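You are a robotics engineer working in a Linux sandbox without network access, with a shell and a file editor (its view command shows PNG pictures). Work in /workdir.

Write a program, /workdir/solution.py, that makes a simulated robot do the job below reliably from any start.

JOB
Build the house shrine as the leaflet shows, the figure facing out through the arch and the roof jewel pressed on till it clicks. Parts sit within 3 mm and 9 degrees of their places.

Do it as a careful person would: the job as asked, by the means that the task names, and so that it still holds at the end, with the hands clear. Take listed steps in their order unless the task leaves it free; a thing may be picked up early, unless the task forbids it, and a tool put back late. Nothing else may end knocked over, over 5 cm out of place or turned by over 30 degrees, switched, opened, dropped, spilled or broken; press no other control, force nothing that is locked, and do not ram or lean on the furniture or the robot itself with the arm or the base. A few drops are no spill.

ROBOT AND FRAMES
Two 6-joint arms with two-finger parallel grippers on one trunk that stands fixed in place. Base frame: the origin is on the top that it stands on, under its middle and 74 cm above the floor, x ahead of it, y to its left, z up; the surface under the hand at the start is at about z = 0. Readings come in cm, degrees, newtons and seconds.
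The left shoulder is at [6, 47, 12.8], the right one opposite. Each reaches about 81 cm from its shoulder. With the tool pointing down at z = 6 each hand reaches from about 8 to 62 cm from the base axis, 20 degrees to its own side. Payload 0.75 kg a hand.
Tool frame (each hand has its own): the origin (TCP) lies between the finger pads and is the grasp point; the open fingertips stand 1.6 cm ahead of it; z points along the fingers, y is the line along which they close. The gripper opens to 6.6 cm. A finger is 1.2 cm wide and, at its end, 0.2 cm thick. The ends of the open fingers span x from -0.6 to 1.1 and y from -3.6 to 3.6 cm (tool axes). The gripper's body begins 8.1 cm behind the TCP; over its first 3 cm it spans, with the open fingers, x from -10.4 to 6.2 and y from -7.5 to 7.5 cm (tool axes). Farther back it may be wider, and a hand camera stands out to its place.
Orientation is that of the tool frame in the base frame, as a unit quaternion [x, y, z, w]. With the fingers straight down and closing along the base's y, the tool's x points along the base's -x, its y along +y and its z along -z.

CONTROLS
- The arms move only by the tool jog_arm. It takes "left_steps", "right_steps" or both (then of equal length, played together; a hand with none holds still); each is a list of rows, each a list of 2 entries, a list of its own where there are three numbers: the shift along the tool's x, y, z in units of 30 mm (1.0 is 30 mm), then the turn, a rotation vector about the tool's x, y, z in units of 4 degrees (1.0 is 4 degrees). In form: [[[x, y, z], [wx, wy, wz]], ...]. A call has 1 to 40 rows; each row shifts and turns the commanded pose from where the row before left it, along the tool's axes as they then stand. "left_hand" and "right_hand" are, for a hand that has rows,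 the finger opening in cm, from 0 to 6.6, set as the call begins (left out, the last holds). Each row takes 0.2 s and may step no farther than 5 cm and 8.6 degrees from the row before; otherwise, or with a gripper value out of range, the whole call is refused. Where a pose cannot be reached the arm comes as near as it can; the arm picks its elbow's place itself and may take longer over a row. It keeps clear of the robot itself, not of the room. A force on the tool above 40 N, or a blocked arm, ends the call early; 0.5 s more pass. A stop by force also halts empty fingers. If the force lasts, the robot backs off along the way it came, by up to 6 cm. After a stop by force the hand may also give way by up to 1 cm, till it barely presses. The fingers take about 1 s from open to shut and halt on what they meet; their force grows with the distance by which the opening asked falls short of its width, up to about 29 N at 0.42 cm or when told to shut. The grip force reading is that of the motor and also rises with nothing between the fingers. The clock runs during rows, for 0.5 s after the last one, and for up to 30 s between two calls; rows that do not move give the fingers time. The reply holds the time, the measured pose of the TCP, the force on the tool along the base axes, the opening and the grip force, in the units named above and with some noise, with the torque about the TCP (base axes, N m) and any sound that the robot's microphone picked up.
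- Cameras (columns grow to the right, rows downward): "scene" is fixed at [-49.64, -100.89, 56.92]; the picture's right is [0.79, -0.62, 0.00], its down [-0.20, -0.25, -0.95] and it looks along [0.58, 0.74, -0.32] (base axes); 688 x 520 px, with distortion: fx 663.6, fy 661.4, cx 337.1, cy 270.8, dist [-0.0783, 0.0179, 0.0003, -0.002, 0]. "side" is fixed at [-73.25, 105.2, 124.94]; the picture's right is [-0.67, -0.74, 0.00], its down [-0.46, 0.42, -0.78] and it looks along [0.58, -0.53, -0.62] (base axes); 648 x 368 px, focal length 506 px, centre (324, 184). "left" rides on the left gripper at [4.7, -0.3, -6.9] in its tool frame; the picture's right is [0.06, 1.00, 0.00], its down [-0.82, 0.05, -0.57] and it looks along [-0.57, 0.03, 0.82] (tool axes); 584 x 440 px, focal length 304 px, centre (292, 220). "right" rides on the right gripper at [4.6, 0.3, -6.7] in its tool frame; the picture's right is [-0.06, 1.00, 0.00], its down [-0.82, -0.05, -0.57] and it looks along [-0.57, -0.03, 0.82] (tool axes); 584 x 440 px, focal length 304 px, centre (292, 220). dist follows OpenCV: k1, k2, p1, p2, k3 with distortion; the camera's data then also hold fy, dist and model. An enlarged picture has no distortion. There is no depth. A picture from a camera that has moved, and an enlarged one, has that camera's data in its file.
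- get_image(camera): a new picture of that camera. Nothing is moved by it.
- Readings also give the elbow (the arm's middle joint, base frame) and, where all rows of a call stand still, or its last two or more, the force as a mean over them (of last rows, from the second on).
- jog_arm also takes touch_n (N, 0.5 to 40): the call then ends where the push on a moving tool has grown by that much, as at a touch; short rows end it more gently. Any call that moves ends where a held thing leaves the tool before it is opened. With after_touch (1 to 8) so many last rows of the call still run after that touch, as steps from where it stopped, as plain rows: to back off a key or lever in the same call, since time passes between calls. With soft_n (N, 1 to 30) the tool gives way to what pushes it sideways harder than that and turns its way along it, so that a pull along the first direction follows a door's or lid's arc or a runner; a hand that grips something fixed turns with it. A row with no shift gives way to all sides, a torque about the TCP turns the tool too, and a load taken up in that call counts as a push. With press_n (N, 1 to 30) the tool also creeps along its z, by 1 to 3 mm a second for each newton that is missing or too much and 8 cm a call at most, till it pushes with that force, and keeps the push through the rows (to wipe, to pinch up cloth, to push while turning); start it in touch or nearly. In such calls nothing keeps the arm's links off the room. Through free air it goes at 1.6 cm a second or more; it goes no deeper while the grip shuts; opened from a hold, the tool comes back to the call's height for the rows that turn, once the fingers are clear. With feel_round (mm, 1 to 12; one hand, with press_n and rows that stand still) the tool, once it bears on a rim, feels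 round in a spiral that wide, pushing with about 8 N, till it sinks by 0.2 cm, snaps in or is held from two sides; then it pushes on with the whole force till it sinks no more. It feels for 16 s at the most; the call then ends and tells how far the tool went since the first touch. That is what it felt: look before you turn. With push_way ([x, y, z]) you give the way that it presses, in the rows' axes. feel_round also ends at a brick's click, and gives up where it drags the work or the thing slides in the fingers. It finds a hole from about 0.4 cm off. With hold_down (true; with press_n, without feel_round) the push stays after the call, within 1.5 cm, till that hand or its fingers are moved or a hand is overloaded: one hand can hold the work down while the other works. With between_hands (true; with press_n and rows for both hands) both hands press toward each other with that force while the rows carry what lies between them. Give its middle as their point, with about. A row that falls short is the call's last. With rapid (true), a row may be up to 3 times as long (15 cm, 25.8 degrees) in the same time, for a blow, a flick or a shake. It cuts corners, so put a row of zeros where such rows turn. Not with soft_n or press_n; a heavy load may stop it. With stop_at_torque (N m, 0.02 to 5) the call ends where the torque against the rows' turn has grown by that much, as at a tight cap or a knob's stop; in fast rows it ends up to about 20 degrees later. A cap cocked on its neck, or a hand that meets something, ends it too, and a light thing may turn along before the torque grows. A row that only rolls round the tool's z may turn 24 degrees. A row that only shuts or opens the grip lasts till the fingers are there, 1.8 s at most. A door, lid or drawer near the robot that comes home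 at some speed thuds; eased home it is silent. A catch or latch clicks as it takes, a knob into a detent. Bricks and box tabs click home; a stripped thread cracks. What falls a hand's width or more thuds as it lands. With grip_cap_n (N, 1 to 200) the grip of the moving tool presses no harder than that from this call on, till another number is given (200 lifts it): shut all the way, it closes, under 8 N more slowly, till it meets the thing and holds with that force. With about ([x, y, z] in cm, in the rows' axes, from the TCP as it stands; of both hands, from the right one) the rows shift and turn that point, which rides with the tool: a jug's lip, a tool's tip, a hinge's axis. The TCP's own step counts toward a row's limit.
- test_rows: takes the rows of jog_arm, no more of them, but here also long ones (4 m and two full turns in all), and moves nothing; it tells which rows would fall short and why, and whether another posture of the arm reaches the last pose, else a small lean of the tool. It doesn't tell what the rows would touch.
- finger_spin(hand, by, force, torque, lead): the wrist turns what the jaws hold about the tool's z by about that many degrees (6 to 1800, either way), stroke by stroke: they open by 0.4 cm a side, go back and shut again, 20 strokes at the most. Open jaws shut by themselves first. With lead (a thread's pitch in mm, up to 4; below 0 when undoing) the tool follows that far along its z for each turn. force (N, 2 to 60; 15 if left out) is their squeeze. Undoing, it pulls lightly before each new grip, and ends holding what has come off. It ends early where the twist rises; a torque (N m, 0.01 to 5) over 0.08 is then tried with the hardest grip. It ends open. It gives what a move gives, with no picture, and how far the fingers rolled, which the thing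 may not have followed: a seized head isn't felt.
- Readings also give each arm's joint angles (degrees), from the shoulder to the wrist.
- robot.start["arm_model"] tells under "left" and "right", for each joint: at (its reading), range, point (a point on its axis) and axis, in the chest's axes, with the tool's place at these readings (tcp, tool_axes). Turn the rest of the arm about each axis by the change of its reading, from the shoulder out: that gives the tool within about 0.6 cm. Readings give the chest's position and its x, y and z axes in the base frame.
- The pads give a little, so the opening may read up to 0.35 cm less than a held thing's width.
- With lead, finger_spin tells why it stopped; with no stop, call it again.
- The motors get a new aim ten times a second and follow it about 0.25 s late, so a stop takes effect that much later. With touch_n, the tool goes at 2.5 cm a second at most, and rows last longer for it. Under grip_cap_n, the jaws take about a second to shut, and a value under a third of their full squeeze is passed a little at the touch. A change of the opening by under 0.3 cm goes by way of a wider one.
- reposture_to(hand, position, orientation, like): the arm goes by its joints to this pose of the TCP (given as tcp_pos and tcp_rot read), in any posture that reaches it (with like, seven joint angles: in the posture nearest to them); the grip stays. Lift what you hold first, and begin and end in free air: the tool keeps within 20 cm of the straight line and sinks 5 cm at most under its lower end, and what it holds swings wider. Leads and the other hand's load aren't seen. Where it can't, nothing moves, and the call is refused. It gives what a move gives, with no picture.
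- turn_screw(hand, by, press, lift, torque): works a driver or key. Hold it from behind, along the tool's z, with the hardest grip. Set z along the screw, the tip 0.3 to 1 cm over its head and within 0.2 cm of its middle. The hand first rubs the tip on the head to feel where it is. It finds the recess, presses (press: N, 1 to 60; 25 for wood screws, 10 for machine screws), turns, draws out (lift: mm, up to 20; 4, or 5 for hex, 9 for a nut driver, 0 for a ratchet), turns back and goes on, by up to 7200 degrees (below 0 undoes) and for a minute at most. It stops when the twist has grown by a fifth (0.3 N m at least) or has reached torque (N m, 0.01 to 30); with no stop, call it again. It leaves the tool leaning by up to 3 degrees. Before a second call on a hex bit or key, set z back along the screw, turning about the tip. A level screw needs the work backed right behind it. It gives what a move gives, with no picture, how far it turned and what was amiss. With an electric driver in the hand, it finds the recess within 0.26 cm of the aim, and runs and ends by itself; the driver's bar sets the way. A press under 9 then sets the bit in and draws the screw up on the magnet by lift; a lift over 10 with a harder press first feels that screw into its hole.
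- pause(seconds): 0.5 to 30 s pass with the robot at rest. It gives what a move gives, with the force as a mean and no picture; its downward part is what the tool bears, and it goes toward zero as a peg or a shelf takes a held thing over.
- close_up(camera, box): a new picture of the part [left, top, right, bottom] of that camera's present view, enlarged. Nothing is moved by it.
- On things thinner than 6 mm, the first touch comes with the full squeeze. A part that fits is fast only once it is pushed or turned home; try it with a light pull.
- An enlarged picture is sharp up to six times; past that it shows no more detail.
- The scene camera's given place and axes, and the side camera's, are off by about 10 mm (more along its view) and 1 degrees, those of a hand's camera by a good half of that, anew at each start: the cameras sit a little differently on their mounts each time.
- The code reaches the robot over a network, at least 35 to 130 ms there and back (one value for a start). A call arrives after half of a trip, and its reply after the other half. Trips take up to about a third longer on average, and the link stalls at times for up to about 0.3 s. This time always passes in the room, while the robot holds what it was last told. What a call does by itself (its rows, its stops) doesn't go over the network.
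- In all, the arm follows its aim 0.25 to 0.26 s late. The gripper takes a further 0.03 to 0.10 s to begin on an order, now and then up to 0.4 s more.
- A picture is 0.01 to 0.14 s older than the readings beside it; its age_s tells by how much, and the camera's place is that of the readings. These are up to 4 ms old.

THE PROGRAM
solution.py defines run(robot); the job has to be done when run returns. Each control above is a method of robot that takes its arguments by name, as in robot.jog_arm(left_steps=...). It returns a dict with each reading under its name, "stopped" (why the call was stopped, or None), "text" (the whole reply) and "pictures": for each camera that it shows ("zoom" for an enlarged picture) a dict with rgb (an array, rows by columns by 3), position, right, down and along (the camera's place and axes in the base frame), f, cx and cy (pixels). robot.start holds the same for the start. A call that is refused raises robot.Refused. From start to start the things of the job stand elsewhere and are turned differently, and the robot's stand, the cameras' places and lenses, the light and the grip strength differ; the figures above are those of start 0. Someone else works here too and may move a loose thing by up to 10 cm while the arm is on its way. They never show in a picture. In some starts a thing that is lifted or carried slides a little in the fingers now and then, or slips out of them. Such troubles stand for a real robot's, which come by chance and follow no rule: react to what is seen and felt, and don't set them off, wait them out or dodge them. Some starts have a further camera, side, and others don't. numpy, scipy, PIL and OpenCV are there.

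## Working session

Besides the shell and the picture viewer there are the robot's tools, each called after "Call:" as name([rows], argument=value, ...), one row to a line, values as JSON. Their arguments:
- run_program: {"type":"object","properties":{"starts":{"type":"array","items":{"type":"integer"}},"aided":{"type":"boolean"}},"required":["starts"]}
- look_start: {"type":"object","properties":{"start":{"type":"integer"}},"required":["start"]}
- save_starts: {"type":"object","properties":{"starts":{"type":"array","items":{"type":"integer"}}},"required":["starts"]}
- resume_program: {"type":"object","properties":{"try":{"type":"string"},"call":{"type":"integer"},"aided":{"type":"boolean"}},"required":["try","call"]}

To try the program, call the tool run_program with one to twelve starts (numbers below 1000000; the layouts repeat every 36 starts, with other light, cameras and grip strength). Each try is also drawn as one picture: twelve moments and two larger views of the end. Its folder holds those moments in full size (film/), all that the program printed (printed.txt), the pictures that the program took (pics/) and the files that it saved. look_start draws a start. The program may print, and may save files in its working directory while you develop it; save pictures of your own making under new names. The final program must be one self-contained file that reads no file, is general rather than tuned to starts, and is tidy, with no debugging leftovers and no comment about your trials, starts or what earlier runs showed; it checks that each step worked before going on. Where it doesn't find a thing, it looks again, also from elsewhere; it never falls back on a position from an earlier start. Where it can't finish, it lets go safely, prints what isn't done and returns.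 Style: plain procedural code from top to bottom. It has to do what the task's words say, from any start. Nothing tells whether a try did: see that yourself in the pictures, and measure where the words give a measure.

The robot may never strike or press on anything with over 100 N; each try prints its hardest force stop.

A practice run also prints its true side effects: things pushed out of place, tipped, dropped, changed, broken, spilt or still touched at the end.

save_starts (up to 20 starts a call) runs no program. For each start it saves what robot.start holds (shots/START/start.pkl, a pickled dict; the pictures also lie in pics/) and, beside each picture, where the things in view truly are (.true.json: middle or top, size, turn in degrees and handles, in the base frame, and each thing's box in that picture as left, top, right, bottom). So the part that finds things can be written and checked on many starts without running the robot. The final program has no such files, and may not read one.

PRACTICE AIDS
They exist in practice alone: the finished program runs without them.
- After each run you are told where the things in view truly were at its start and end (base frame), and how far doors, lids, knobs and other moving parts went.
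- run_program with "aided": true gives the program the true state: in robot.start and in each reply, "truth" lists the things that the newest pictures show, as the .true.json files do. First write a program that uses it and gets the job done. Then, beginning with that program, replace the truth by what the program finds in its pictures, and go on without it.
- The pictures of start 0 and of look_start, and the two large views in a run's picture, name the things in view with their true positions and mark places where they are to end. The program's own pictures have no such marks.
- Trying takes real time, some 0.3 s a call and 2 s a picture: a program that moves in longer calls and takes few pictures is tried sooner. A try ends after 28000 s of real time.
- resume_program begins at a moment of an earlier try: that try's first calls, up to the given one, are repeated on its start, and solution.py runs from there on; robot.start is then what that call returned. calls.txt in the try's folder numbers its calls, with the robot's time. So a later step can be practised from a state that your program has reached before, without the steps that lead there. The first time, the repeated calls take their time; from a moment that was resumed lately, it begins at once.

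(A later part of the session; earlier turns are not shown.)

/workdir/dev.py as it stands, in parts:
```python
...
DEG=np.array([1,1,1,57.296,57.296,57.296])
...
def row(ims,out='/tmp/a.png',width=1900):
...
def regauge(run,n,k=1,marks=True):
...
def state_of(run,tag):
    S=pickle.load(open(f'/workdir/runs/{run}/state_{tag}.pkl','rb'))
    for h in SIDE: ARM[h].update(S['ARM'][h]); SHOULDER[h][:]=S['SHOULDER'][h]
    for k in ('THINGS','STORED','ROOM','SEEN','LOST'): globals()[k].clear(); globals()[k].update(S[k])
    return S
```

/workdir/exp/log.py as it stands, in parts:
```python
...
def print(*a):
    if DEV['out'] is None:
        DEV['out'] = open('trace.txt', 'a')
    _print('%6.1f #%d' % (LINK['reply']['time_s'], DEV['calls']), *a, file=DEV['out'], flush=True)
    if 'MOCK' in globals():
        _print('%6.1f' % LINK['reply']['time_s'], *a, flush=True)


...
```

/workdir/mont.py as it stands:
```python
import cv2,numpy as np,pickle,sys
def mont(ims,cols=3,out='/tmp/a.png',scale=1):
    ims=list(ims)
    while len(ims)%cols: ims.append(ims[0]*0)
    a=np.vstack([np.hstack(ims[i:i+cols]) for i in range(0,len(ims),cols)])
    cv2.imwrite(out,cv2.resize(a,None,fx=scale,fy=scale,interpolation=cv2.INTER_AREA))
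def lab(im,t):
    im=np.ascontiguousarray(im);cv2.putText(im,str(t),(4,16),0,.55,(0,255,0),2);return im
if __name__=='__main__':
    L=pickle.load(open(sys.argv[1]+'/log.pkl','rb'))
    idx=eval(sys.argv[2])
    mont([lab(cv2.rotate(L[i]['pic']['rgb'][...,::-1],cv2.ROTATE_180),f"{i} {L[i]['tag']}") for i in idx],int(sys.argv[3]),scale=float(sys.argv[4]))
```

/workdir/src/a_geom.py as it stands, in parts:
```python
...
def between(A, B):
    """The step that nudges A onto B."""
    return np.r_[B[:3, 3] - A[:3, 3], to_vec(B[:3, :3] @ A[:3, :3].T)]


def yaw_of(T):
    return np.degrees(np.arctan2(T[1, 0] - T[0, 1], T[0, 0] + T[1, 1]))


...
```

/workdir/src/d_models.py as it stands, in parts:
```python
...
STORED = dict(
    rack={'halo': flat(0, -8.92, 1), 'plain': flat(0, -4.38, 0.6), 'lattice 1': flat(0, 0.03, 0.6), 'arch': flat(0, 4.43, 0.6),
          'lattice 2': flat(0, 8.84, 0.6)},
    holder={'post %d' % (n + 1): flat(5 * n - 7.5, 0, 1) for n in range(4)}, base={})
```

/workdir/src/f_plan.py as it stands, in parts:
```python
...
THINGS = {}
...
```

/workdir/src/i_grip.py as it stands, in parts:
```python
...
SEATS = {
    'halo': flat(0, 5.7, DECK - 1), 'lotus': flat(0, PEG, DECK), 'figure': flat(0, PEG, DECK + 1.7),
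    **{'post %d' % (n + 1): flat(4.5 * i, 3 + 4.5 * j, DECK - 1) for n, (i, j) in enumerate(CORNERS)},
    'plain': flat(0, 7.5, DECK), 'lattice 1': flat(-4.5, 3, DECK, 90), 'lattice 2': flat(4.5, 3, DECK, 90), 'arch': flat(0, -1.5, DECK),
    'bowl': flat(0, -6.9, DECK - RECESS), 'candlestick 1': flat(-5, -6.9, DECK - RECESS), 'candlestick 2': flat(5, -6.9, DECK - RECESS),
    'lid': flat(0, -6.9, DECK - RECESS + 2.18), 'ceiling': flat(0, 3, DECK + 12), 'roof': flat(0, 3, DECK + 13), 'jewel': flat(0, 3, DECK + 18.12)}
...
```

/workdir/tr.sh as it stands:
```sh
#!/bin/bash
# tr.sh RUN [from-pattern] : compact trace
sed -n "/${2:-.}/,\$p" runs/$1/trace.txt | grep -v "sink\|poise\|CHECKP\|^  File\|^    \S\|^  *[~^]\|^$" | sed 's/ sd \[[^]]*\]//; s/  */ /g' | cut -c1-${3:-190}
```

```bash
cd /workdir; ./tr.sh 029_start1057 "= arch" 230 | head -120
```

```text
1227.2 #548 ===== arch
1242.5 #552 sight 77 arch right True share 0.81 suits 0.76 [-0.02 -0.12 0.06 -0.44 -0.06 -0.23]
1254.0 #559 grasped arch right gap 0.4 20.5 tilt 12
1267.0 #564 gauge 78 arch ++ OK 0.80 [0.94 0.7 ] moved [-0.07 -0.16 -0.31 0.52 0.3 -0.16] off [ 0.03 -0.19 14.55 1.36 0.38 0.43] [ 0.04 -0.01] [ 0.03 -0.01]
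1281.1 #571 gauge 79 arch +++ OK 0.76 [0.99 0.71 0.74] moved [ 0.19 -0.05 0.24 0.03 -0.57 0.07] off [ 0.2 -0.07 13.04 0.36 -0.26 -0.09] [ 0.03 -0.04] [ 0.08 -0.02]
1289.0 #575 gauge 80 arch ++ OK 0.74 [0.74 0.74] moved [-1.54 0.02 0.04 -0.13 8.24 -0.24] off [-1.66 -0.14 11.5 -0.11 8.18 1.14] [0.08 0.04] [ 0.05 -0.09]
1289.0 #575 >> feed_panel False
1289.0 #575 >> insert False
1293.0 #578 gauge 81 arch ++ OK 0.76 [0.76 0.76] moved [ 0.02 -0.01 0.07 0.02 0.19 -0.32] off [-1.37 -0.26 14.17 0.09 8.13 0.25] [-0.22 0.06] [ 0.08 -0.03]
1302.7 #584 gauge 82 arch ++ OK 0.73 [0.7 0.78] moved [-0.03 0.07 -0.02 0.2 0.01 0.02] off [-0.04 0.04 13.05 0.7 0.6 0.21] [-0.23 0.08] [ 0.09 -0.02]
1309.9 #588 gauge 83 arch ++ OK 0.75 [0.73 0.78] moved [-0.04 -0. 0.01 0.03 0.05 0.02] off [-0.19 -0.07 11.29 0.16 -0.11 0.06] [-0.07 0.07] [ 0.2 -0.02]
1309.9 #588 >> feed_panel False
1309.9 #588 >> insert False
1320.5 #592 gauge 84 arch ++ OK 0.81 [0.84 0.78] moved [-0.01 0.02 0.01 -0.1 0.86 0.29] off [ 0.09 -0.12 14. 0.23 0.51 -0.03] [-0.24 0.07] [0.08 0. ]
1340.6 #602 gauge 85 arch +++ OK 0.79 [0.86 0.75 0.79] moved [ 0.04 0.02 0.08 0.01 -0.55 0.01] off [-0.02 -0.13 12.82 0.33 -0.14 0.06] [-0.1 0.05] [0.14 0.01]
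1348.2 #606 gauge 86 arch ++ OK 0.75 [0.74 0.75] moved [ 0.05 -0.04 -0.02 0.06 -0.27 -0.03] off [ 0.08 -0.08 11.46 -0.19 -0.6 0.36] [-0.06 0.06] [ 0.14 -0. ]
1353.8 #610 gauge 87 arch ++ OK 0.74 [0.74 0.76] moved [ 0.01 0.02 -0.01 0.04 -0.05 -0.03] off [-0.02 -0.01 10.76 -0.31 -0.64 0.28] [-0.08 0.08] [0.14 0.02]
1357.7 #613 gauge 88 arch ++ OK 0.69 [0.65 0.75] moved [ 0.02 0.01 -0.01 0.02 -0.09 -0. ] off [ 0.11 -0.1 8.29 -0.92 -1.4 0.63] [-0.1 0.1] [0.14 0.03]
1373.7 #620 >> feed_panel True
1383.6 #628 gauge 89 arch ++ OK 0.68 [0.5 0.81] moved [ 0.14 -0.04 0.01 -0.27 -0.48 -0.11] off [ 0.11 -0.03 -0.04 -0.09 0.03 -0.18] [-0.25 0.03] [0.12 0.01]
1383.6 #628 >> insert True
1392.0 #633 gauge 90 arch ++ OK 0.66 [0.51 0.81] moved [ 0.1 -0.06 -0.03 0.38 0.17 -0.04] off [ 0.12 -0.04 -0.04 0.38 0.17 0.43] [-0.27 0.07] [ 0.11 -0.04]
1392.0 #633 >> confirm True
1392.0 #633 ===== bowl
1407.2 #637 sight 91 bowl right True share 1.00 suits 0.67 [ 0.1 0.04 0.1 0.01 -0.01 -0. ]
1417.2 #643 grasped bowl right gap 3.9 20.6 tilt 18
1432.7 #648 gauge 92 bowl ++ OK 0.95 [0.93 0.96] moved [ 0.2 -0.12 -0.1 0.57 -0.01 -0.07] off [ 0.1 -0.1 3.19 1.11 0.26 0. ]
1450.2 #657 gauge 93 bowl +++ OK 0.89 [0.84 0.85 0.96] moved [ 0.01 0.02 0.02 -0.04 -0.12 0.03] off [ 0.1 0.02 1.49 -0.79 -3.06 0. ]
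1464.0 #664 gauge 94 bowl ++ OK 0.91 [0.82 0.95] moved [ 0.03 -0.07 0. -1.07 -0.76 0.01] off [-0.11 0.03 -0.04 -0.22 0.92 0. ]
1464.0 #664 >> insert True
1472.5 #669 gauge 95 bowl ++ OK 0.97 [0.96 0.98] moved [-0.06 0.02 0. -0.04 0.21 0. ] off [-0.06 0.02 0. -0.04 0.21 0. ]
1472.5 #669 >> confirm True
1472.5 #669 ===== candlestick 1
1491.0 #674 sight 96 candlestick 1 right True share 0.98 suits 0.50 [ 0.04 -0.09 -0.02 0.09 0.07 -0.02]
1499.7 #679 grasped candlestick 1 right gap 0.9 21.1 tilt 12
1515.2 #684 gauge 97 candlestick 1 FAILED -+
1524.5 #688 gauge 98 candlestick 1 +++ OK 0.78 [0.63 0.88 0.86] moved [ 0.04 -0.04 -0.18 0.93 -0.22 -0.13] off [-0.04 0.22 2.8 1.79 -0.38 -0. ]
1542.8 #696 gauge 99 candlestick 1 +++ OK 0.83 [0.95 0.77 0.8 ] moved [ 0.01 -0.01 -0.02 -0.06 0.14 -0. ] off [-0.03 -0.07 1.62 -0.53 -0.7 0. ]
1556.5 #703 gauge 100 candlestick 1 FAILED -+
1556.5 #703 >> insert True
1564.3 #708 gauge 101 candlestick 1 -+ OK 0.97 [0.97] moved [-0.03 -0. 0.05 -0.08 0.29 -0. ] off [-0.03 -0. 0.05 -0.08 0.29 -0. ]
1564.3 #708 >> confirm True
1564.3 #708 ===== candlestick 2
1578.1 #712 sight 102 candlestick 2 right True share 0.88 suits 0.45 [ 0.07 0.09 0.01 -0.07 0.05 0.01]
1587.0 #717 grasped candlestick 2 right gap 0.89 21.6 tilt 12
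1601.8 #722 gauge 103 candlestick 2 ++ OK 0.92 [0.91 0.92] moved [ 0.1 -0.02 -0.17 0.97 0.34 -0.07] off [ 0.13 0.07 3.04 1.79 0.52 -0. ]
1616.5 #730 gauge 104 candlestick 2 +++ OK 0.92 [0.97 0.93 0.87] moved [ 0.02 0. -0.02 0.01 -0.04 0.01] off [ 0.23 -0.07 1.36 -0.58 -1.45 0. ]
1629.8 #737 gauge 105 candlestick 2 ++ OK 0.95 [0.99 0.91] moved [ 0.14 -0.17 0.1 -2. -1.03 0.09] off [-0.01 0.05 -0.01 -0.88 0.82 -0. ]
1629.8 #737 >> insert True
1638.0 #742 gauge 106 candlestick 2 ++ OK 0.96 [0.96 0.97] moved [-0.01 0.05 0.01 0.09 0.34 -0. ] off [-0.01 0.05 0.01 0.09 0.34 -0. ]
1638.0 #742 >> confirm True
1638.0 #742 ===== lid
1651.9 #746 sight 107 lid right True share 0.90 suits 0.80 [ 0.06 -0.03 -0.01 -0.01 -0.01 -0. ]
1663.4 #753 grasped lid right gap 1.12 20.7 tilt 12
1677.9 #758 gauge 108 lid ++ OK 0.87 [0.82 0.92] moved [ 0.15 -0.08 -0.12 -0.01 -0.15 -0.16] off [ 0.15 0.11 2.82 0.38 -0.32 0. ]
1691.9 #766 gauge 109 lid -++ OK 0.93 [0.95 0.91] moved [ 0.02 -0. 0. 0.05 -0.06 -0. ] off [ 0.14 0.01 1.64 -0.81 -2.48 0. ]
1704.2 #773 gauge 110 lid ++ OK 0.91 [1. 0.87] moved [ 0.03 -0.06 0.03 -1.17 -0.41 0.04] off [-0.02 0.05 -0.04 -0.38 0.53 -0. ]
1704.2 #773 >> insert True
1712.7 #778 gauge 111 lid ++ OK 0.92 [0.93 0.92] moved [ 0.05 -0.05 -0.02 0.19 0.34 -0. ] off [-0.03 -0.02 -0.03 0.19 0.34 -0. ]
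1712.7 #778 >> confirm True
1712.7 #778 ===== ceiling
1727.0 #782 sight 112 ceiling left True share 1.00 suits 0.84 [ 0.08 0.03 0.09 -0.08 -0.27 -0.12]
1735.8 #787 grasped ceiling left gap 2.95 21.0 tilt 24
1752.2 #793 gauge 113 ceiling +- OK 0.99 [1. 0.99] moved [-0.17 0.05 0.11 -0.21 0.14 0.37] off [-0.19 0.25 3.3 0.13 0.32 -0.02]
1766.2 #800 gauge 114 ceiling ++- OK 0.99 [0.99 1. 0.99] moved [ 0.03 -0. 0. -0.08 -0.02 -0.05] off [ 0.1 0.07 2.04 -0.58 -0.2 -0.49]
1777.4 #806 gauge 115 ceiling +- OK 0.97 [0.96 0.99] moved [ 0.03 -0.01 0.01 -0. -0.98 -0.11] off [ 0.03 -0.17 0.82 0.05 -1.19 0.07]
1777.4 #806 >> insert False
1781.6 #809 gauge 116 ceiling +- OK 0.99 [1. 0.99] moved [ 0.04 0.01 0.01 0.05 -0.63 -0.11] off [ 0.16 -0.06 2.87 0.16 -1.58 0.13]
1790.8 #815 gauge 117 ceiling +- OK 1.00 [1. 0.99] moved [-0. -0.01 -0.02 -0.03 0.01 0.03] off [-0.07 0.03 1.98 -0.12 0.06 -0.32]
1809.9 #826 gauge 118 ceiling +- OK 0.98 [0.98 0.99] moved [-0.09 -0.02 0.02 0.05 2.03 -0. ] off [ 0.11 -0.15 0.05 0.12 0.97 0.07]
1809.9 #826 >> insert True
1817.0 #831 gauge 119 ceiling +- OK 0.98 [0.98] moved [ 0.13 -0.07 0.02 -0.07 0.74 0.18] off [ 0.15 -0.08 0.02 -0.07 0.74 0.24]
1817.0 #831 >> confirm True
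1817.0 #831 ===== roof
1830.8 #835 sight 120 roof left True share 0.79 suits 0.48 [ 0.05 0.05 0.06 0.18 0.02 -0.33]
1839.5 #840 grasped roof left gap 3.38 21.7 tilt 24
1856.8 #846 gauge 121 roof +- OK 0.71 [0.7 0.72] moved [-0.2 0.12 0.16 -0.58 -0.16 0.13] off [-0.15 0.25 3.34 0.17 0.76 0.18]
1875.3 #856 gauge 122 roof ++- OK 0.74 [0.71 0.8 0.73] moved [ 0.08 -0.03 -0.03 0.06 -0.07 0.08] off [ 0.01 -0.06 2.25 0.19 -0.54 -0.02]
1891.8 #865 gauge 123 roof +- OK 0.78 [0.82 0.75] moved [-0.15 -0.03 -0. 0. 2.08 0.02] off [ 0.23 -0.11 -0.01 -0.09 0.91 0.19]
1891.8 #865 >> insert True
1898.9 #870 gauge 124 roof +- OK 0.83 [0.83] moved [ 0.11 -0.03 -0.05 0.01 0.87 0.28] off [ 0.11 -0.03 -0.05 0.01 0.87 0.28]
1898.9 #870 >> confirm True
1898.9 #870 ===== jewel
1912.3 #874 sight 125 jewel right True share 1.00 suits 0.88 [ 0.16 -0.06 -0.03 0.02 -0.01 -0. ]
1920.9 #879 grasped jewel right gap 2.1 21.0 tilt 12
1934.9 #885 gauge 126 jewel ++ OK 0.80 [0.77 0.83] moved [ 0.15 -0.15 -0.27 -0.01 1.27 -0.13] off [ 0.08 -0.04 2.27 -0.06 0.6 -0. ]
1952.2 #892 gauge 127 jewel +++ OK 0.77 [0.88 0.11 0.93] moved [ 0.04 -0.04 -0.03 -0.08 0.04 -0.03] off [ 0.16 -0.05 1.54 0.07 0.2 0. ]
1962.7 #898 gauge 128 jewel ++ OK 0.88 [0. 0.88] moved [ 0.05 0.01 0.02 0.05 -2.63 -0.07] off [-0.12 0.03 0.68 0.9 -1.36 0. ]
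1962.7 #898 >> insert False
1967.0 #901 gauge 129 jewel ++ OK 0.80 [0.8 0.81] moved [-0.32 -0.05 0.08 -0.12 -1.67 -0.08] off [-0.28 -0.06 3.32 1.33 -3.17 -0. ]
1977.3 #908 gauge 130 jewel ++ OK 0.89 [0.88 0.9 ] moved [-0.01 0.03 0.01 -0.05 0.03 0. ] off [-0.03 0.03 1.97 0.03 0.56 0. ]
1985.5 #912 !! ['heard: snap']
1987.1 #912 >> insert True
1992.5 #917 gauge 131 jewel ++ OK 0.95 [1. 0.91] moved [-0.01 0.02 -0.03 0.21 0.3 0. ] off [-0. 0.03 -0.04 0.21 0.3 0. ]
1992.5 #917 >> confirm True
2006.3 #919 The shrine is built, and the jewel has clicked.
```

```bash
cd /workdir; ./tr.sh 029_start1063 . 200 | tail -50; ls runs/029_start1063 runs/029_start1063/rec
```

```text
 142.8 #47 leaflet peak 0.55 [55. 14.] 142.8 22
 158.9 #51 examined leaflet [54.92 14.16 0.11] 0.1 2 share 0.95 suits 0.00
 158.9 #51 rack peak 0.37 [ 35. -14.5] 158.9 24
 170.3 #55 examined rack [ 35.24 -15.08 -0.04] 24.0 2 share 0.71 suits 0.42
 170.3 #55 holder peak 0.59 [24.5 39. ] 170.3 26
 182.5 #59 examined holder [24.37 39.22 0.03] 78.5 2 share 0.92 suits 0.63
 182.5 #59 roof peak 0.24 [45. 47.5] 182.5 28
 195.0 #63 examined roof [44.69 48.25 0.19] 23.0 2 share 0.82 suits 0.37
 195.0 #63 ceiling peak 1.09 [44. 28.5] 195.0 30
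 210.2 #67 examined ceiling [43.8 28.46 0.04] 0.5 2 share 0.95 suits 0.68
 210.2 #67 figure peak 0.63 [19. -5.] 210.2 32
 230.9 #73 examined figure [18.79 -5.33 -0.06] -161.9 3 share 0.71 suits 0.37
 230.9 #73 candlestick 1 peak 0.61 [51. 9.] 230.9 35
 254.1 #77 examined candlestick 1 [51.11 8.78 -0.01] -0.0 2 share 0.98 suits 0.34
 254.1 #77 candlestick 2 peak 0.57 [ 32.5 -35.5] 254.1 37
 263.3 #81 examined candlestick 2 [ 32.52 -35.45 -0.02] -0.0 2 share 0.94 suits 0.52
 263.3 #81 bowl peak 0.45 [ 18. -17.5] 263.3 39
 274.3 #85 examined bowl [ 17.68 -17.86 -0.03] -0.0 2 share 0.98 suits 0.08
 274.3 #85 lotus peak 0.69 [ 49.5 -24. ] 274.3 41
 286.0 #89 examined lotus [ 49.56 -23.61 -0.02] 32.4 2 share 0.85 suits 0.58
 286.0 #89 lid peak 0.74 [ 41.5 -34. ] 286.0 43
 299.7 #93 examined lid [ 41.63 -34.02 -0.05] 0.0 2 share 0.87 suits 0.77
 299.7 #93 jewel peak 0.81 [30. 21.] 299.7 45
 309.1 #97 examined jewel [30.11 21.22 -0.01] -0.0 2 share 0.98 suits 0.69
 318.7 #99 bowl peak 0.41 [ 32.5 -46.5] 318.7 48
 337.0 #103 examined bowl [ 31.65 -46.8 0.03] -0.0 2 share 0.13 suits 0.08
 361.4 #109 bowl peak 0.38 [ 45. -48.5] 361.4 53
 379.1 #113 examined bowl [ 45.5 -47.85 -0. ] -0.0 2 share 0.10 suits 0.06
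 399.9 #117 bowl peak 0.37 [ 32.5 -48.5] 399.9 57
 419.1 #121 examined bowl [ 32.83 -47.47 0.01] -0.0 2 share 0.09 suits 0.08
 431.4 #125 bowl peak 0.37 [ 32.5 -44. ] 431.4 61
 454.4 #129 examined bowl [ 32.96 -44.2 -0.01] -0.0 2 share 0.15 suits 0.13
 473.9 #133 bowl peak 0.36 [ 33. -51.5] 473.9 65
 498.1 #137 examined bowl [ 33.14 -51.96 -0.01] 0.0 2 share 0.12 suits 0.10
 498.1 #137 Stopped: not found: bowl
 509.3 #139 Not done: halo, lotus, figure, post 1, post 2, post 3, post 4, plain, lattice 1, lattice 2, arch, bowl, candlestick 1, candlestick 2, lid, ceiling, roof, jewel
runs/029_start1063:
calls.txt
film.png
printed.txt
rec
solution.py
trace.txt

runs/029_start1063/rec:
001_examine_leaflet.pkl
002_examine_rack.pkl
003_examine_holder.pkl
004_examine_roof.pkl
005_examine_ceiling.pkl
006_examine_figure.pkl
007_examine_candlestick1.pkl
008_examine_candlestick2.pkl
009_examine_bowl.pkl
010_examine_lotus.pkl
011_examine_lid.pkl
012_examine_jewel.pkl
013_examine_bowl.pkl
014_examine_bowl.pkl
015_examine_bowl.pkl
016_examine_bowl.pkl
017_examine_bowl.pkl
```

```bash
cd /workdir; ls runs/029_start1057; cat runs/029_start1057/printed.txt; tail -5 runs/029_start1057/calls.txt; cat > t.py <<'E'
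from dev import *
for s in (1046,1049,1051,1054,1057,1058,1071):
    state_of(f'029_start{s}','jewel')
    print(s, THINGS['base'][:2,3], round(yaw_of(THINGS['base'])))
    for n in ['post 1','post 2','post 3','post 4','plain','lattice 1','lattice 2','arch','ceiling','roof','jewel']:
        T=STORED['base'][n]; print('   %-10s'%n, between(SEATS[n],T)*DEG*(10,10,10,1,1,1))
E
python t.py
```

```text
calls.txt
film.png
printed.txt
rec
solution.py
state_arch.pkl
state_bowl.pkl
state_candlestick1.pkl
state_candlestick2.pkl
state_ceiling.pkl
state_figure.pkl
state_halo.pkl
state_jewel.pkl
state_lattice1.pkl
state_lattice2.pkl
state_lid.pkl
state_lotus.pkl
state_plain.pkl
state_post1.pkl
state_post2.pkl
state_post3.pkl
state_post4.pkl
state_roof.pkl
state_site.pkl
state_survey.pkl
trace.txt
built 18 True  ha. lo. fi. po. po. po. po. pl. la. la. arfxfx. bo. ca. ca. li. cex. ro. jex~. cpu 412 MB 445
915 1992.5 s jog_arm
916 1992.6 s close_up
917 1992.8 s close_up
918 2002.8 s jog_arm
919 2006.3 s jog_arm
1046 [22.76  1.16] -73
   post 1     [-0.29  0.02  0.48  0.14  0.22  0.86]
   post 2     [-0.03  0.01 -0.16  0.    0.   -0.64]
   post 3     [-0.11  0.06  0.   -0.1   0.09  2.05]
   post 4     [ 0.42  0.04 -0.1  -0.1   0.13  0.1 ]
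   plain      [-1.33 -0.31  1.3   0.61 -0.68 -1.38]
   lattice 1  [ 0.52  1.34  0.1  -0.95 -0.65 -0.28]
   lattice 2  [ 0.14  0.35 -0.67 -0.42 -0.33 -0.27]
   arch       [ 0.57  0.08 -1.03  0.   -0.07 -0.49]
   ceiling    [0.24 0.14 0.07 0.   0.   0.34]
   roof       [0.21 0.02 0.03 0.06 0.3  0.11]
   jewel      [ 0.55  0.23  0.16  0.53 -0.36  0.  ]
1049 [24.77 -4.91] 101
   post 1     [ 0.1  -0.39  0.17  0.03 -0.05  1.5 ]
   post 2     [ 0.13 -0.38 -0.26  0.36  0.13 -0.02]
   post 3     [-0.37  0.02 -0.2   0.    0.   -0.89]
   post 4     [-0.16 -0.33 -0.29  0.    0.    0.42]
   plain      [ 0.13 -0.37 -0.64  0.52  0.52  0.12]
   lattice 1  [ 0.29 -0.23  1.09  0.24  0.12 -0.02]
   lattice 2  [ 0.   -0.95  0.73 -0.29  0.33  0.16]
   arch       [-1.02  0.21 -1.92 -0.14  0.69 -0.34]
   ceiling    [-0.44 -0.31  0.23  0.    0.    0.33]
   roof       [-0.53 -0.24  0.08  0.07  0.03  0.19]
   jewel      [-0.38 -0.39 -0.44  0.12  0.16  0.  ]
1051 [24.72 -4.84] -73
   post 1     [-0.3   0.51  0.07  0.2  -0.05 -1.17]
   post 2     [-0.2   0.44 -0.13  0.    0.   -2.39]
   post 3     [-0.24  0.82 -0.16 -0.06 -0.07  0.19]
   post 4     [ 0.41  0.24  0.32 -0.05  0.   -0.29]
   plain      [ 0.58  1.29 -0.38  0.74 -0.22 -0.69]
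   lattice 1  [ 0.63  1.28 -0.14 -0.16 -0.84 -0.32]
   lattice 2  [-0.76  0.32 -0.54  1.    0.32  0.28]
   arch       [-1.65  0.76 -0.53  0.41  0.77 -0.13]
   ceiling    [0.05 0.4  0.21 0.   0.   0.17]
   roof       [ 0.2   0.22  0.59 -0.08 -0.16  0.46]
   jewel      [-0.12  0.41  0.21 -0.07  0.05  0.  ]
1054 [24.35 -4.84] 108
   post 1     [-0.24 -0.01 -0.34 -0.17 -0.14  0.87]
   post 2     [ 0.28 -0.2  -0.32 -0.16 -0.25  0.97]
   post 3     [-0.39  0.01 -0.36  0.    0.   -0.08]
   post 4     [ 0.08  0.16 -0.39  0.    0.   -1.84]
   plain      [ 0.31 -1.15 -1.53 -0.23  1.15 -0.69]
   lattice 1  [-0.49  0.08  0.76  0.46  0.32 -0.04]
   lattice 2  [-0.64 -0.79 -0.2   0.32  0.87 -0.13]
   arch       [-0.32 -0.08 -0.74  0.01  0.07  1.94]
   ceiling    [-0.75 -0.38  0.12  0.    0.    0.33]
   roof       [-0.75 -0.6   0.42 -0.03  0.    0.19]
   jewel      [-0.92 -0.67 -0.1  -0.18  0.04 -0.  ]
1057 [22.36 -4.73] -75
   post 1     [-0.69  0.02  0.5   0.    0.   -1.73]
   post 2     [ 0.64 -0.09 -0.39  0.    0.   -0.93]
   post 3     [-2.04  0.45  1.03  0.03 -0.06  0.17]
   post 4     [ 0.5   0.24 -0.25 -0.16  0.43  0.73]
   plain      [-0.12  1.4  -1.2   0.92  0.16 -0.95]
   lattice 1  [ 1.49  0.93 -0.26 -0.13 -0.81 -0.34]
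   lattice 2  [-0.47 -0.26 -1.06  0.27  0.36  0.08]
   arch       [ 0.38 -0.28 -0.16  0.38  0.17 -0.51]
   ceiling    [ 1.35 -0.5   0.47  0.    0.    0.19]
   roof       [ 2.49 -1.15  0.16  0.24  0.53  0.27]
   jewel      [ 3.02 -1.14 -0.28  0.21  0.3  -0.  ]
1058 [22.73 -6.83] -65
   post 1     [ 0.02  0.65 -0.14  0.    0.   -0.2 ]
   post 2     [ 0.19 -0.08 -0.51 -0.01  0.03 -1.91]
   post 3     [-0.2   0.43 -0.34 -0.04  0.16  0.43]
   post 4     [ 0.54 -0.15 -0.42 -0.11  0.1  -0.11]
   plain      [ 0.63  1.76  0.19 -0.26 -0.31 -0.37]
   lattice 1  [-0.28  1.07 -1.03 -0.24 -0.1   0.05]
   lattice 2  [ 0.2  -0.32  0.56  0.14  0.01 -0.06]
   arch       [ 0.25 -0.2   0.13  0.01 -0.11 -0.74]
   ceiling    [ 0.24 -0.14 -0.16  0.    0.   -0.24]
   roof       [ 0.89  0.09  0.39 -0.41 -0.26  0.17]
   jewel      [ 0.62  0.36 -0.09  0.05  0.17  0.  ]
1071 [22.83 -0.88] -86
   post 1     [-0.08  0.13 -0.2   0.04 -0.05 -0.75]
   post 2     [-0.33 -0.17 -0.14 -0.02  0.13 -1.36]
   post 3     [-0.3   0.27 -0.32 -0.18 -0.01 -0.7 ]
   post 4     [-0.04  0.62  0.02 -0.29  0.05 -0.45]
   plain      [ 0.07  0.05 -1.12  0.46  0.85  0.36]
   lattice 1  [ 1.04 -0.45  0.32 -0.9  -1.06  0.43]
   lattice 2  [-0.33 -0.25  1.17  0.01 -0.29  0.15]
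   arch       [-0.38  0.56 -0.53  0.01 -0.61 -0.47]
   ceiling    [-0.14  0.61  0.13  0.    0.   -0.2 ]
   roof       [-0.48  0.09  0.05  0.24 -0.1  -0.22]
   jewel      [-0.45 -0.01  0.15  0.25 -0.32 -0.  ]
```

```bash
cd /workdir; cat > t.py <<'E'
from dev import *
ims=[]
for n in (90,119):
    R,T,im=regauge('029_start1057',n,k=1.5); ims+=im
row(ims)
E
python t.py
```

```text
(no output)
```

View /tmp/a.png

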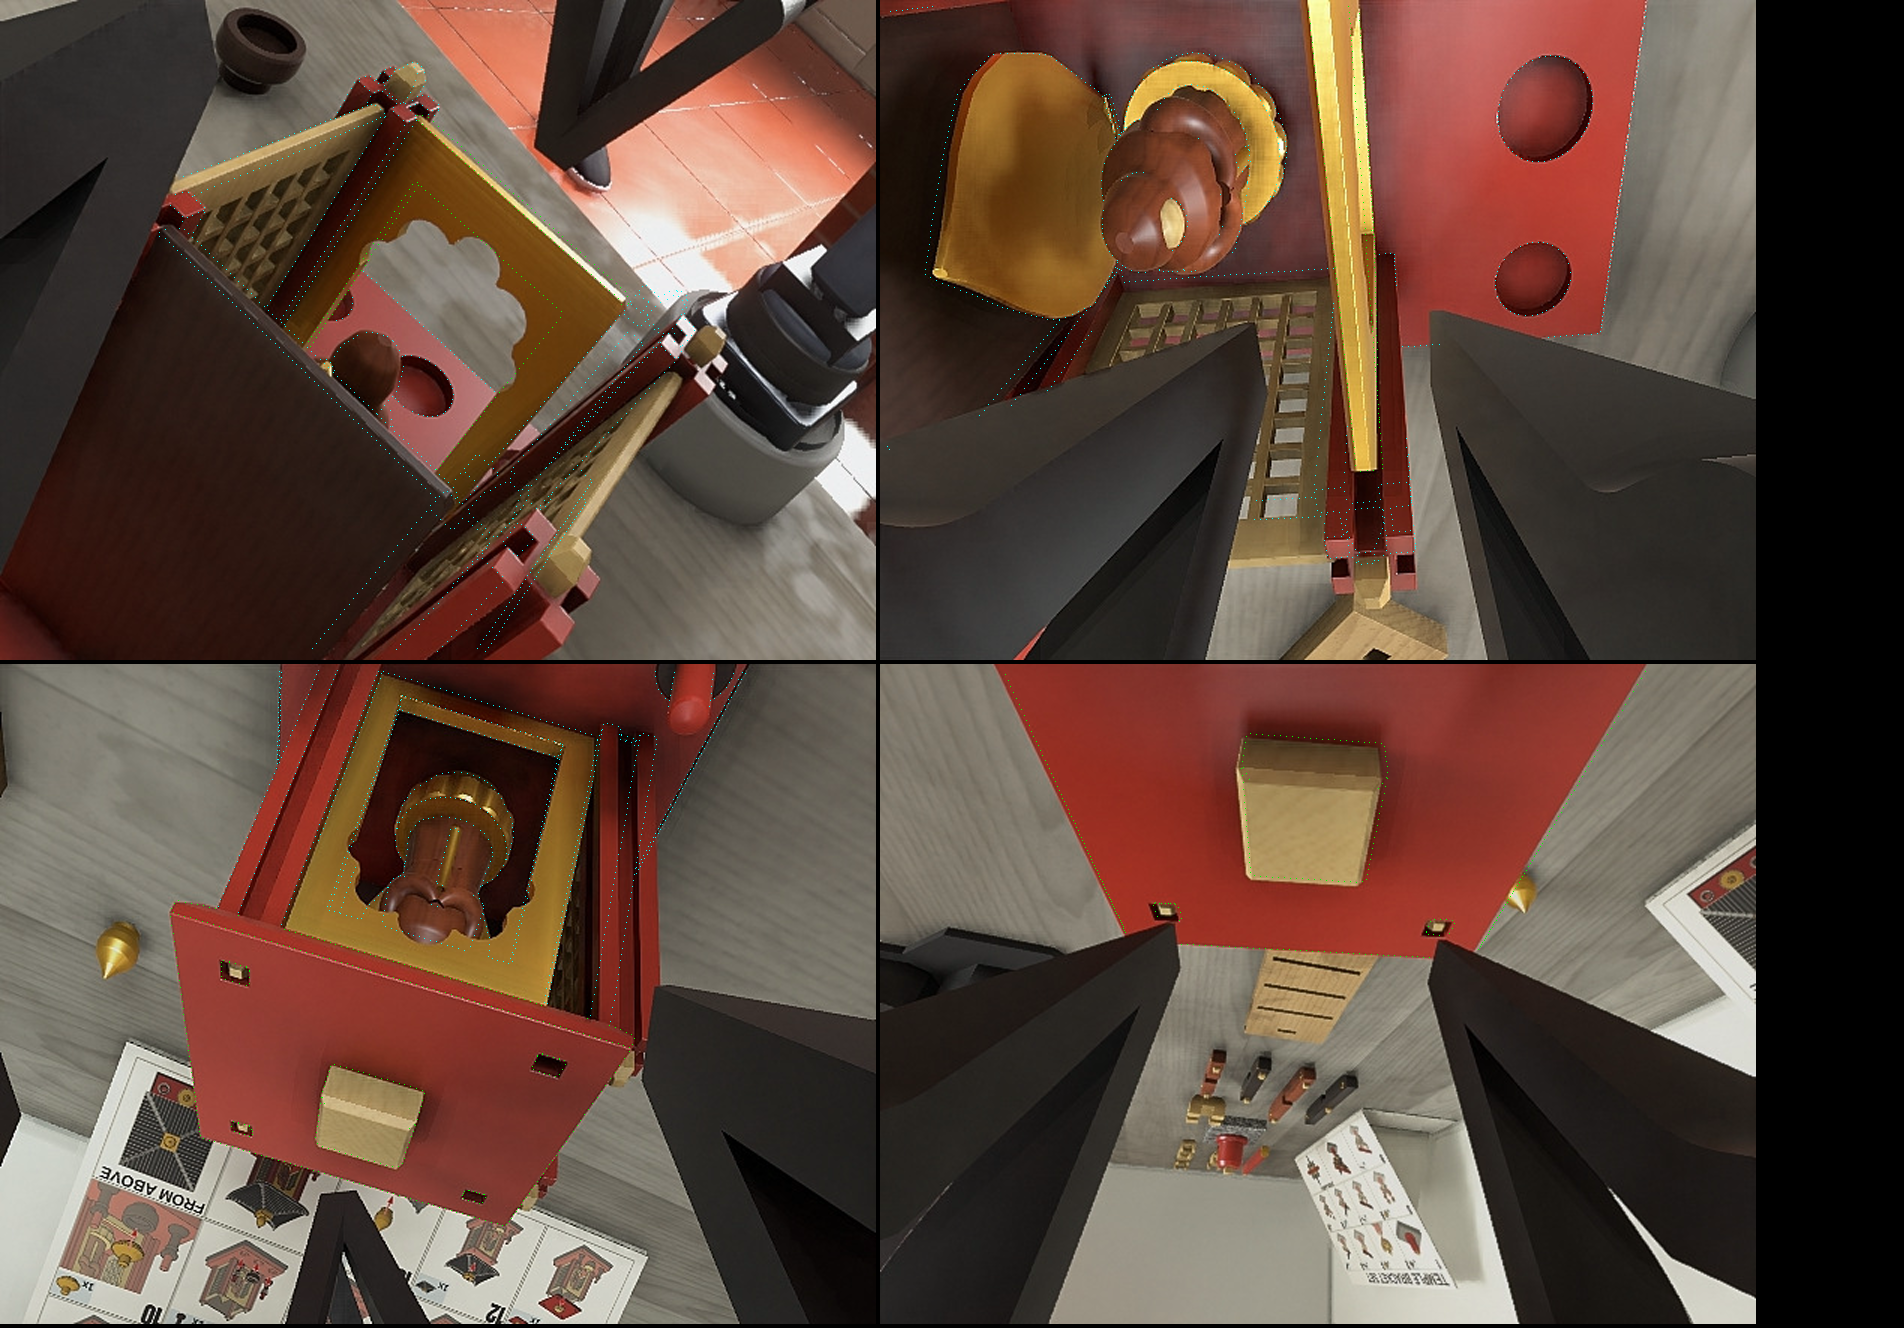

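```bash
cd /workdir; cat > t.py <<'E'
from dev import *
ims=[]
for s in (1046,1049,1051,1054,1058,1071):
    run=f'029_start{s}'
    f=sorted(glob.glob(f'runs/{run}/rec/*_gauge_ceiling*'))[-1]; n=int(os.path.basename(f)[:3])
    R,T,im=regauge(run,n,k=1.05); ims+=im[:1]
row(ims)
E
python t.py
```

```text
(no output)
```

View /tmp/a.png

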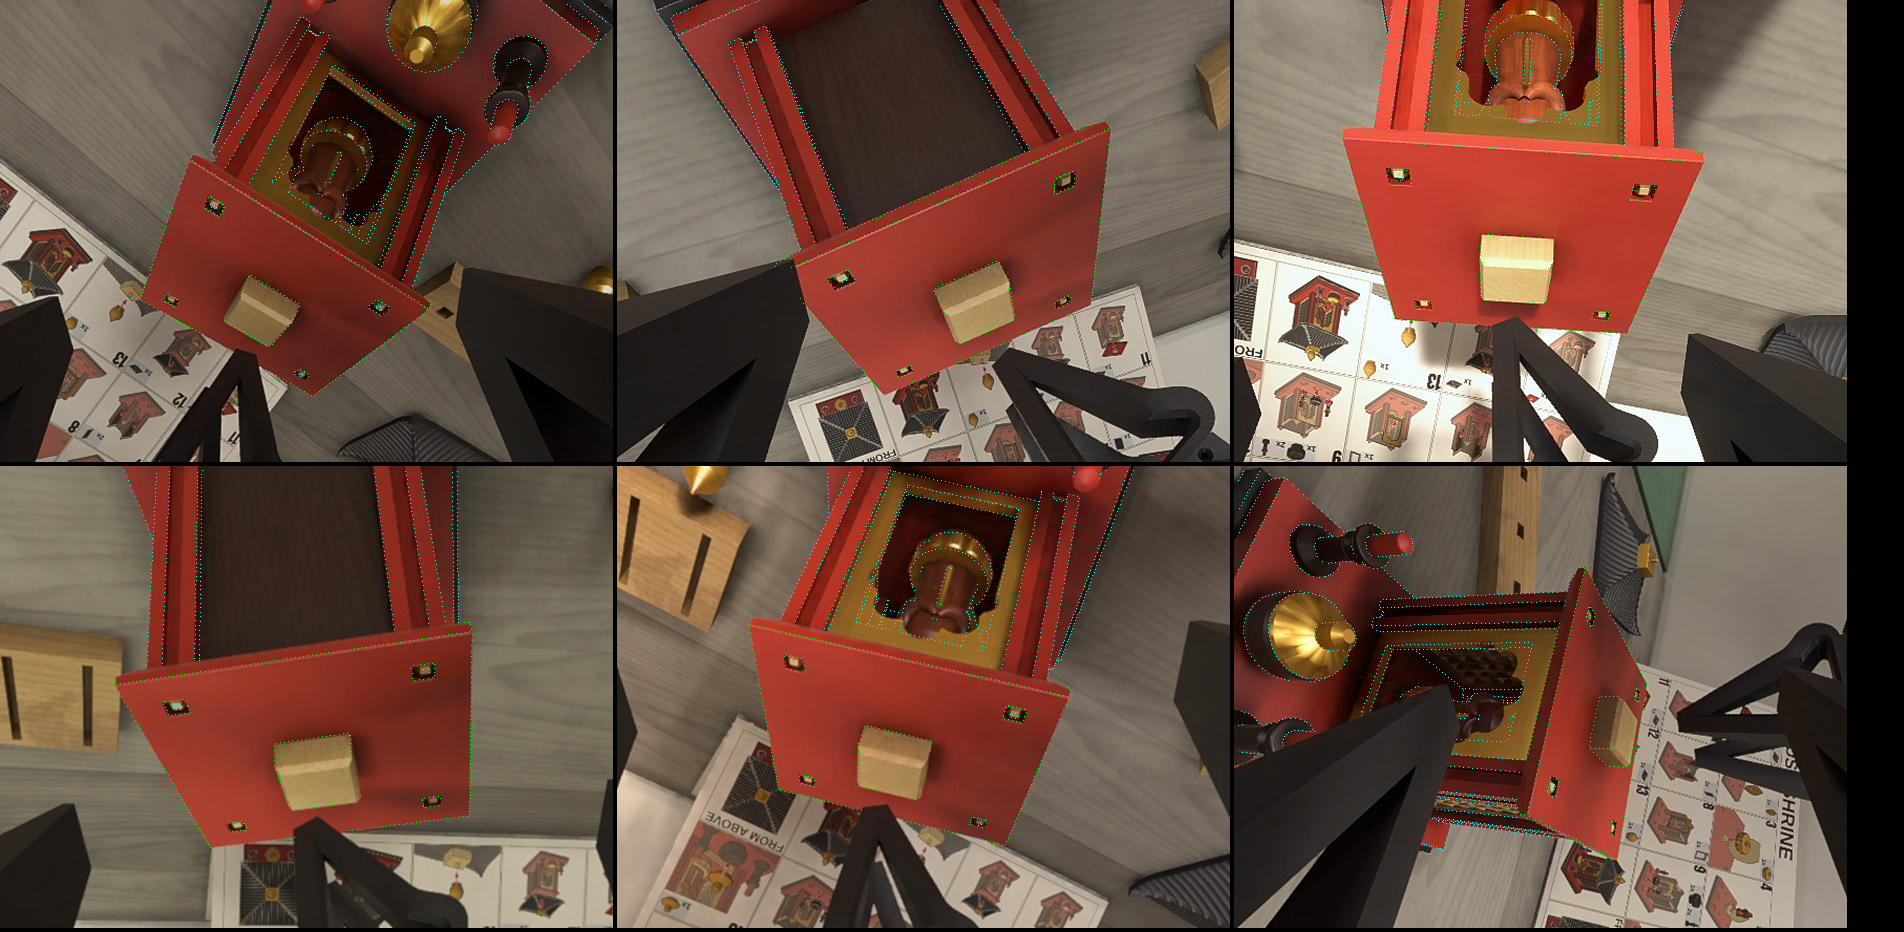

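```bash
cd /workdir; cat > t.py <<'E'
from dev import *
ims=[]
for n in (79,80,81):
    R,T,im=regauge('029_start1057',n,k=1.05); ims+=im[-2:]
row(ims,width=1240)
E
python t.py; grep -n "" runs/029_start1057/trace.txt | sed -n '/gauge 78 /,/gauge 82 /p' | cut -c1-220
```

```text
342:1267.0 #564   gauge 78 arch ++ OK 0.80 [0.94 0.7 ] moved [-0.07 -0.16 -0.31  0.52  0.3  -0.16] off [ 0.03 -0.19 14.55  1.36  0.38  0.43] sd [0.42 0.96 0.91] [ 0.04 -0.01] [ 0.03 -0.01]
343:1267.0 #564   poise 0 [ 0.07 -0.13  2.85  1.36  0.38  0.42] q [ 67.  11.  64.   7.  95. -37.]
344:1270.8 #565     sink 13.00: 13.04 [-0.02  0.07  0.75  0.35  0.06] fz 2.2
345:1272.7 #566     sink 13.00: 13.03 [-0.04  0.05  0.59  0.53 -0.09] fz 3.0
346:1274.5 #567     sink 13.00: 12.94 [ 0.01  0.09  0.43  0.55 -0.07] fz 3.2
347:1281.1 #571   gauge 79 arch +++ OK 0.76 [0.99 0.71 0.74] moved [ 0.19 -0.05  0.24  0.03 -0.57  0.07] off [ 0.2  -0.07 13.04  0.36 -0.26 -0.09] sd [0.29 0.31 0.34] [ 0.03 -0.04] [ 0.08 -0.02]
348:1286.2 #572     sink 12.70: 12.81 [0.01 0.03 0.27 0.24 0.02] fz 2.0
349:1289.0 #573     sink 11.65: 11.46 [-0.08 -0.11 -0.08 -0.05  0.11] fz 4.3
350:1289.0 #575   gauge 80 arch ++ OK 0.74 [0.74 0.74] moved [-1.54  0.02  0.04 -0.13  8.24 -0.24] off [-1.66 -0.14 11.5  -0.11  8.18  1.14] sd [0.31 0.31 0.37] [0.08 0.04] [ 0.05 -0.09]
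351:1289.0 #575   >> feed_panel False
352:1289.0 #575   >> insert False
353:1293.0 #578   gauge 81 arch ++ OK 0.76 [0.76 0.76] moved [ 0.02 -0.01  0.07  0.02  0.19 -0.32] off [-1.37 -0.26 14.17  0.09  8.13  0.25] sd [0.55 0.48 0.49] [-0.22  0.06] [ 0.08 -0.03]
354:1297.1 #579   poise 1 [ 0.02 -0.22  2.43  0.59  0.84  0.17] q [ 69.  17.  56.   3. 103. -35.]
355:1298.9 #580     sink 13.00: 12.84 [-0.   -0.02  0.55  0.35  0.06] fz 0.5
356:1300.8 #581     sink 13.00: 13.49 [-0.13  0.1   0.7   1.06  0.03] fz 2.1
357:1302.7 #582     sink 13.00: 13.07 [-0.02  0.01  0.49  0.6   0.05] fz 2.8
358:1302.7 #584   gauge 82 arch ++ OK 0.73 [0.7  0.78] moved [-0.03  0.07 -0.02  0.2   0.01  0.02] off [-0.04  0.04 13.05  0.7   0.6   0.21] sd [0.37 0.34 0.41] [-0.23  0.08] [ 0.09 -0.02]
```

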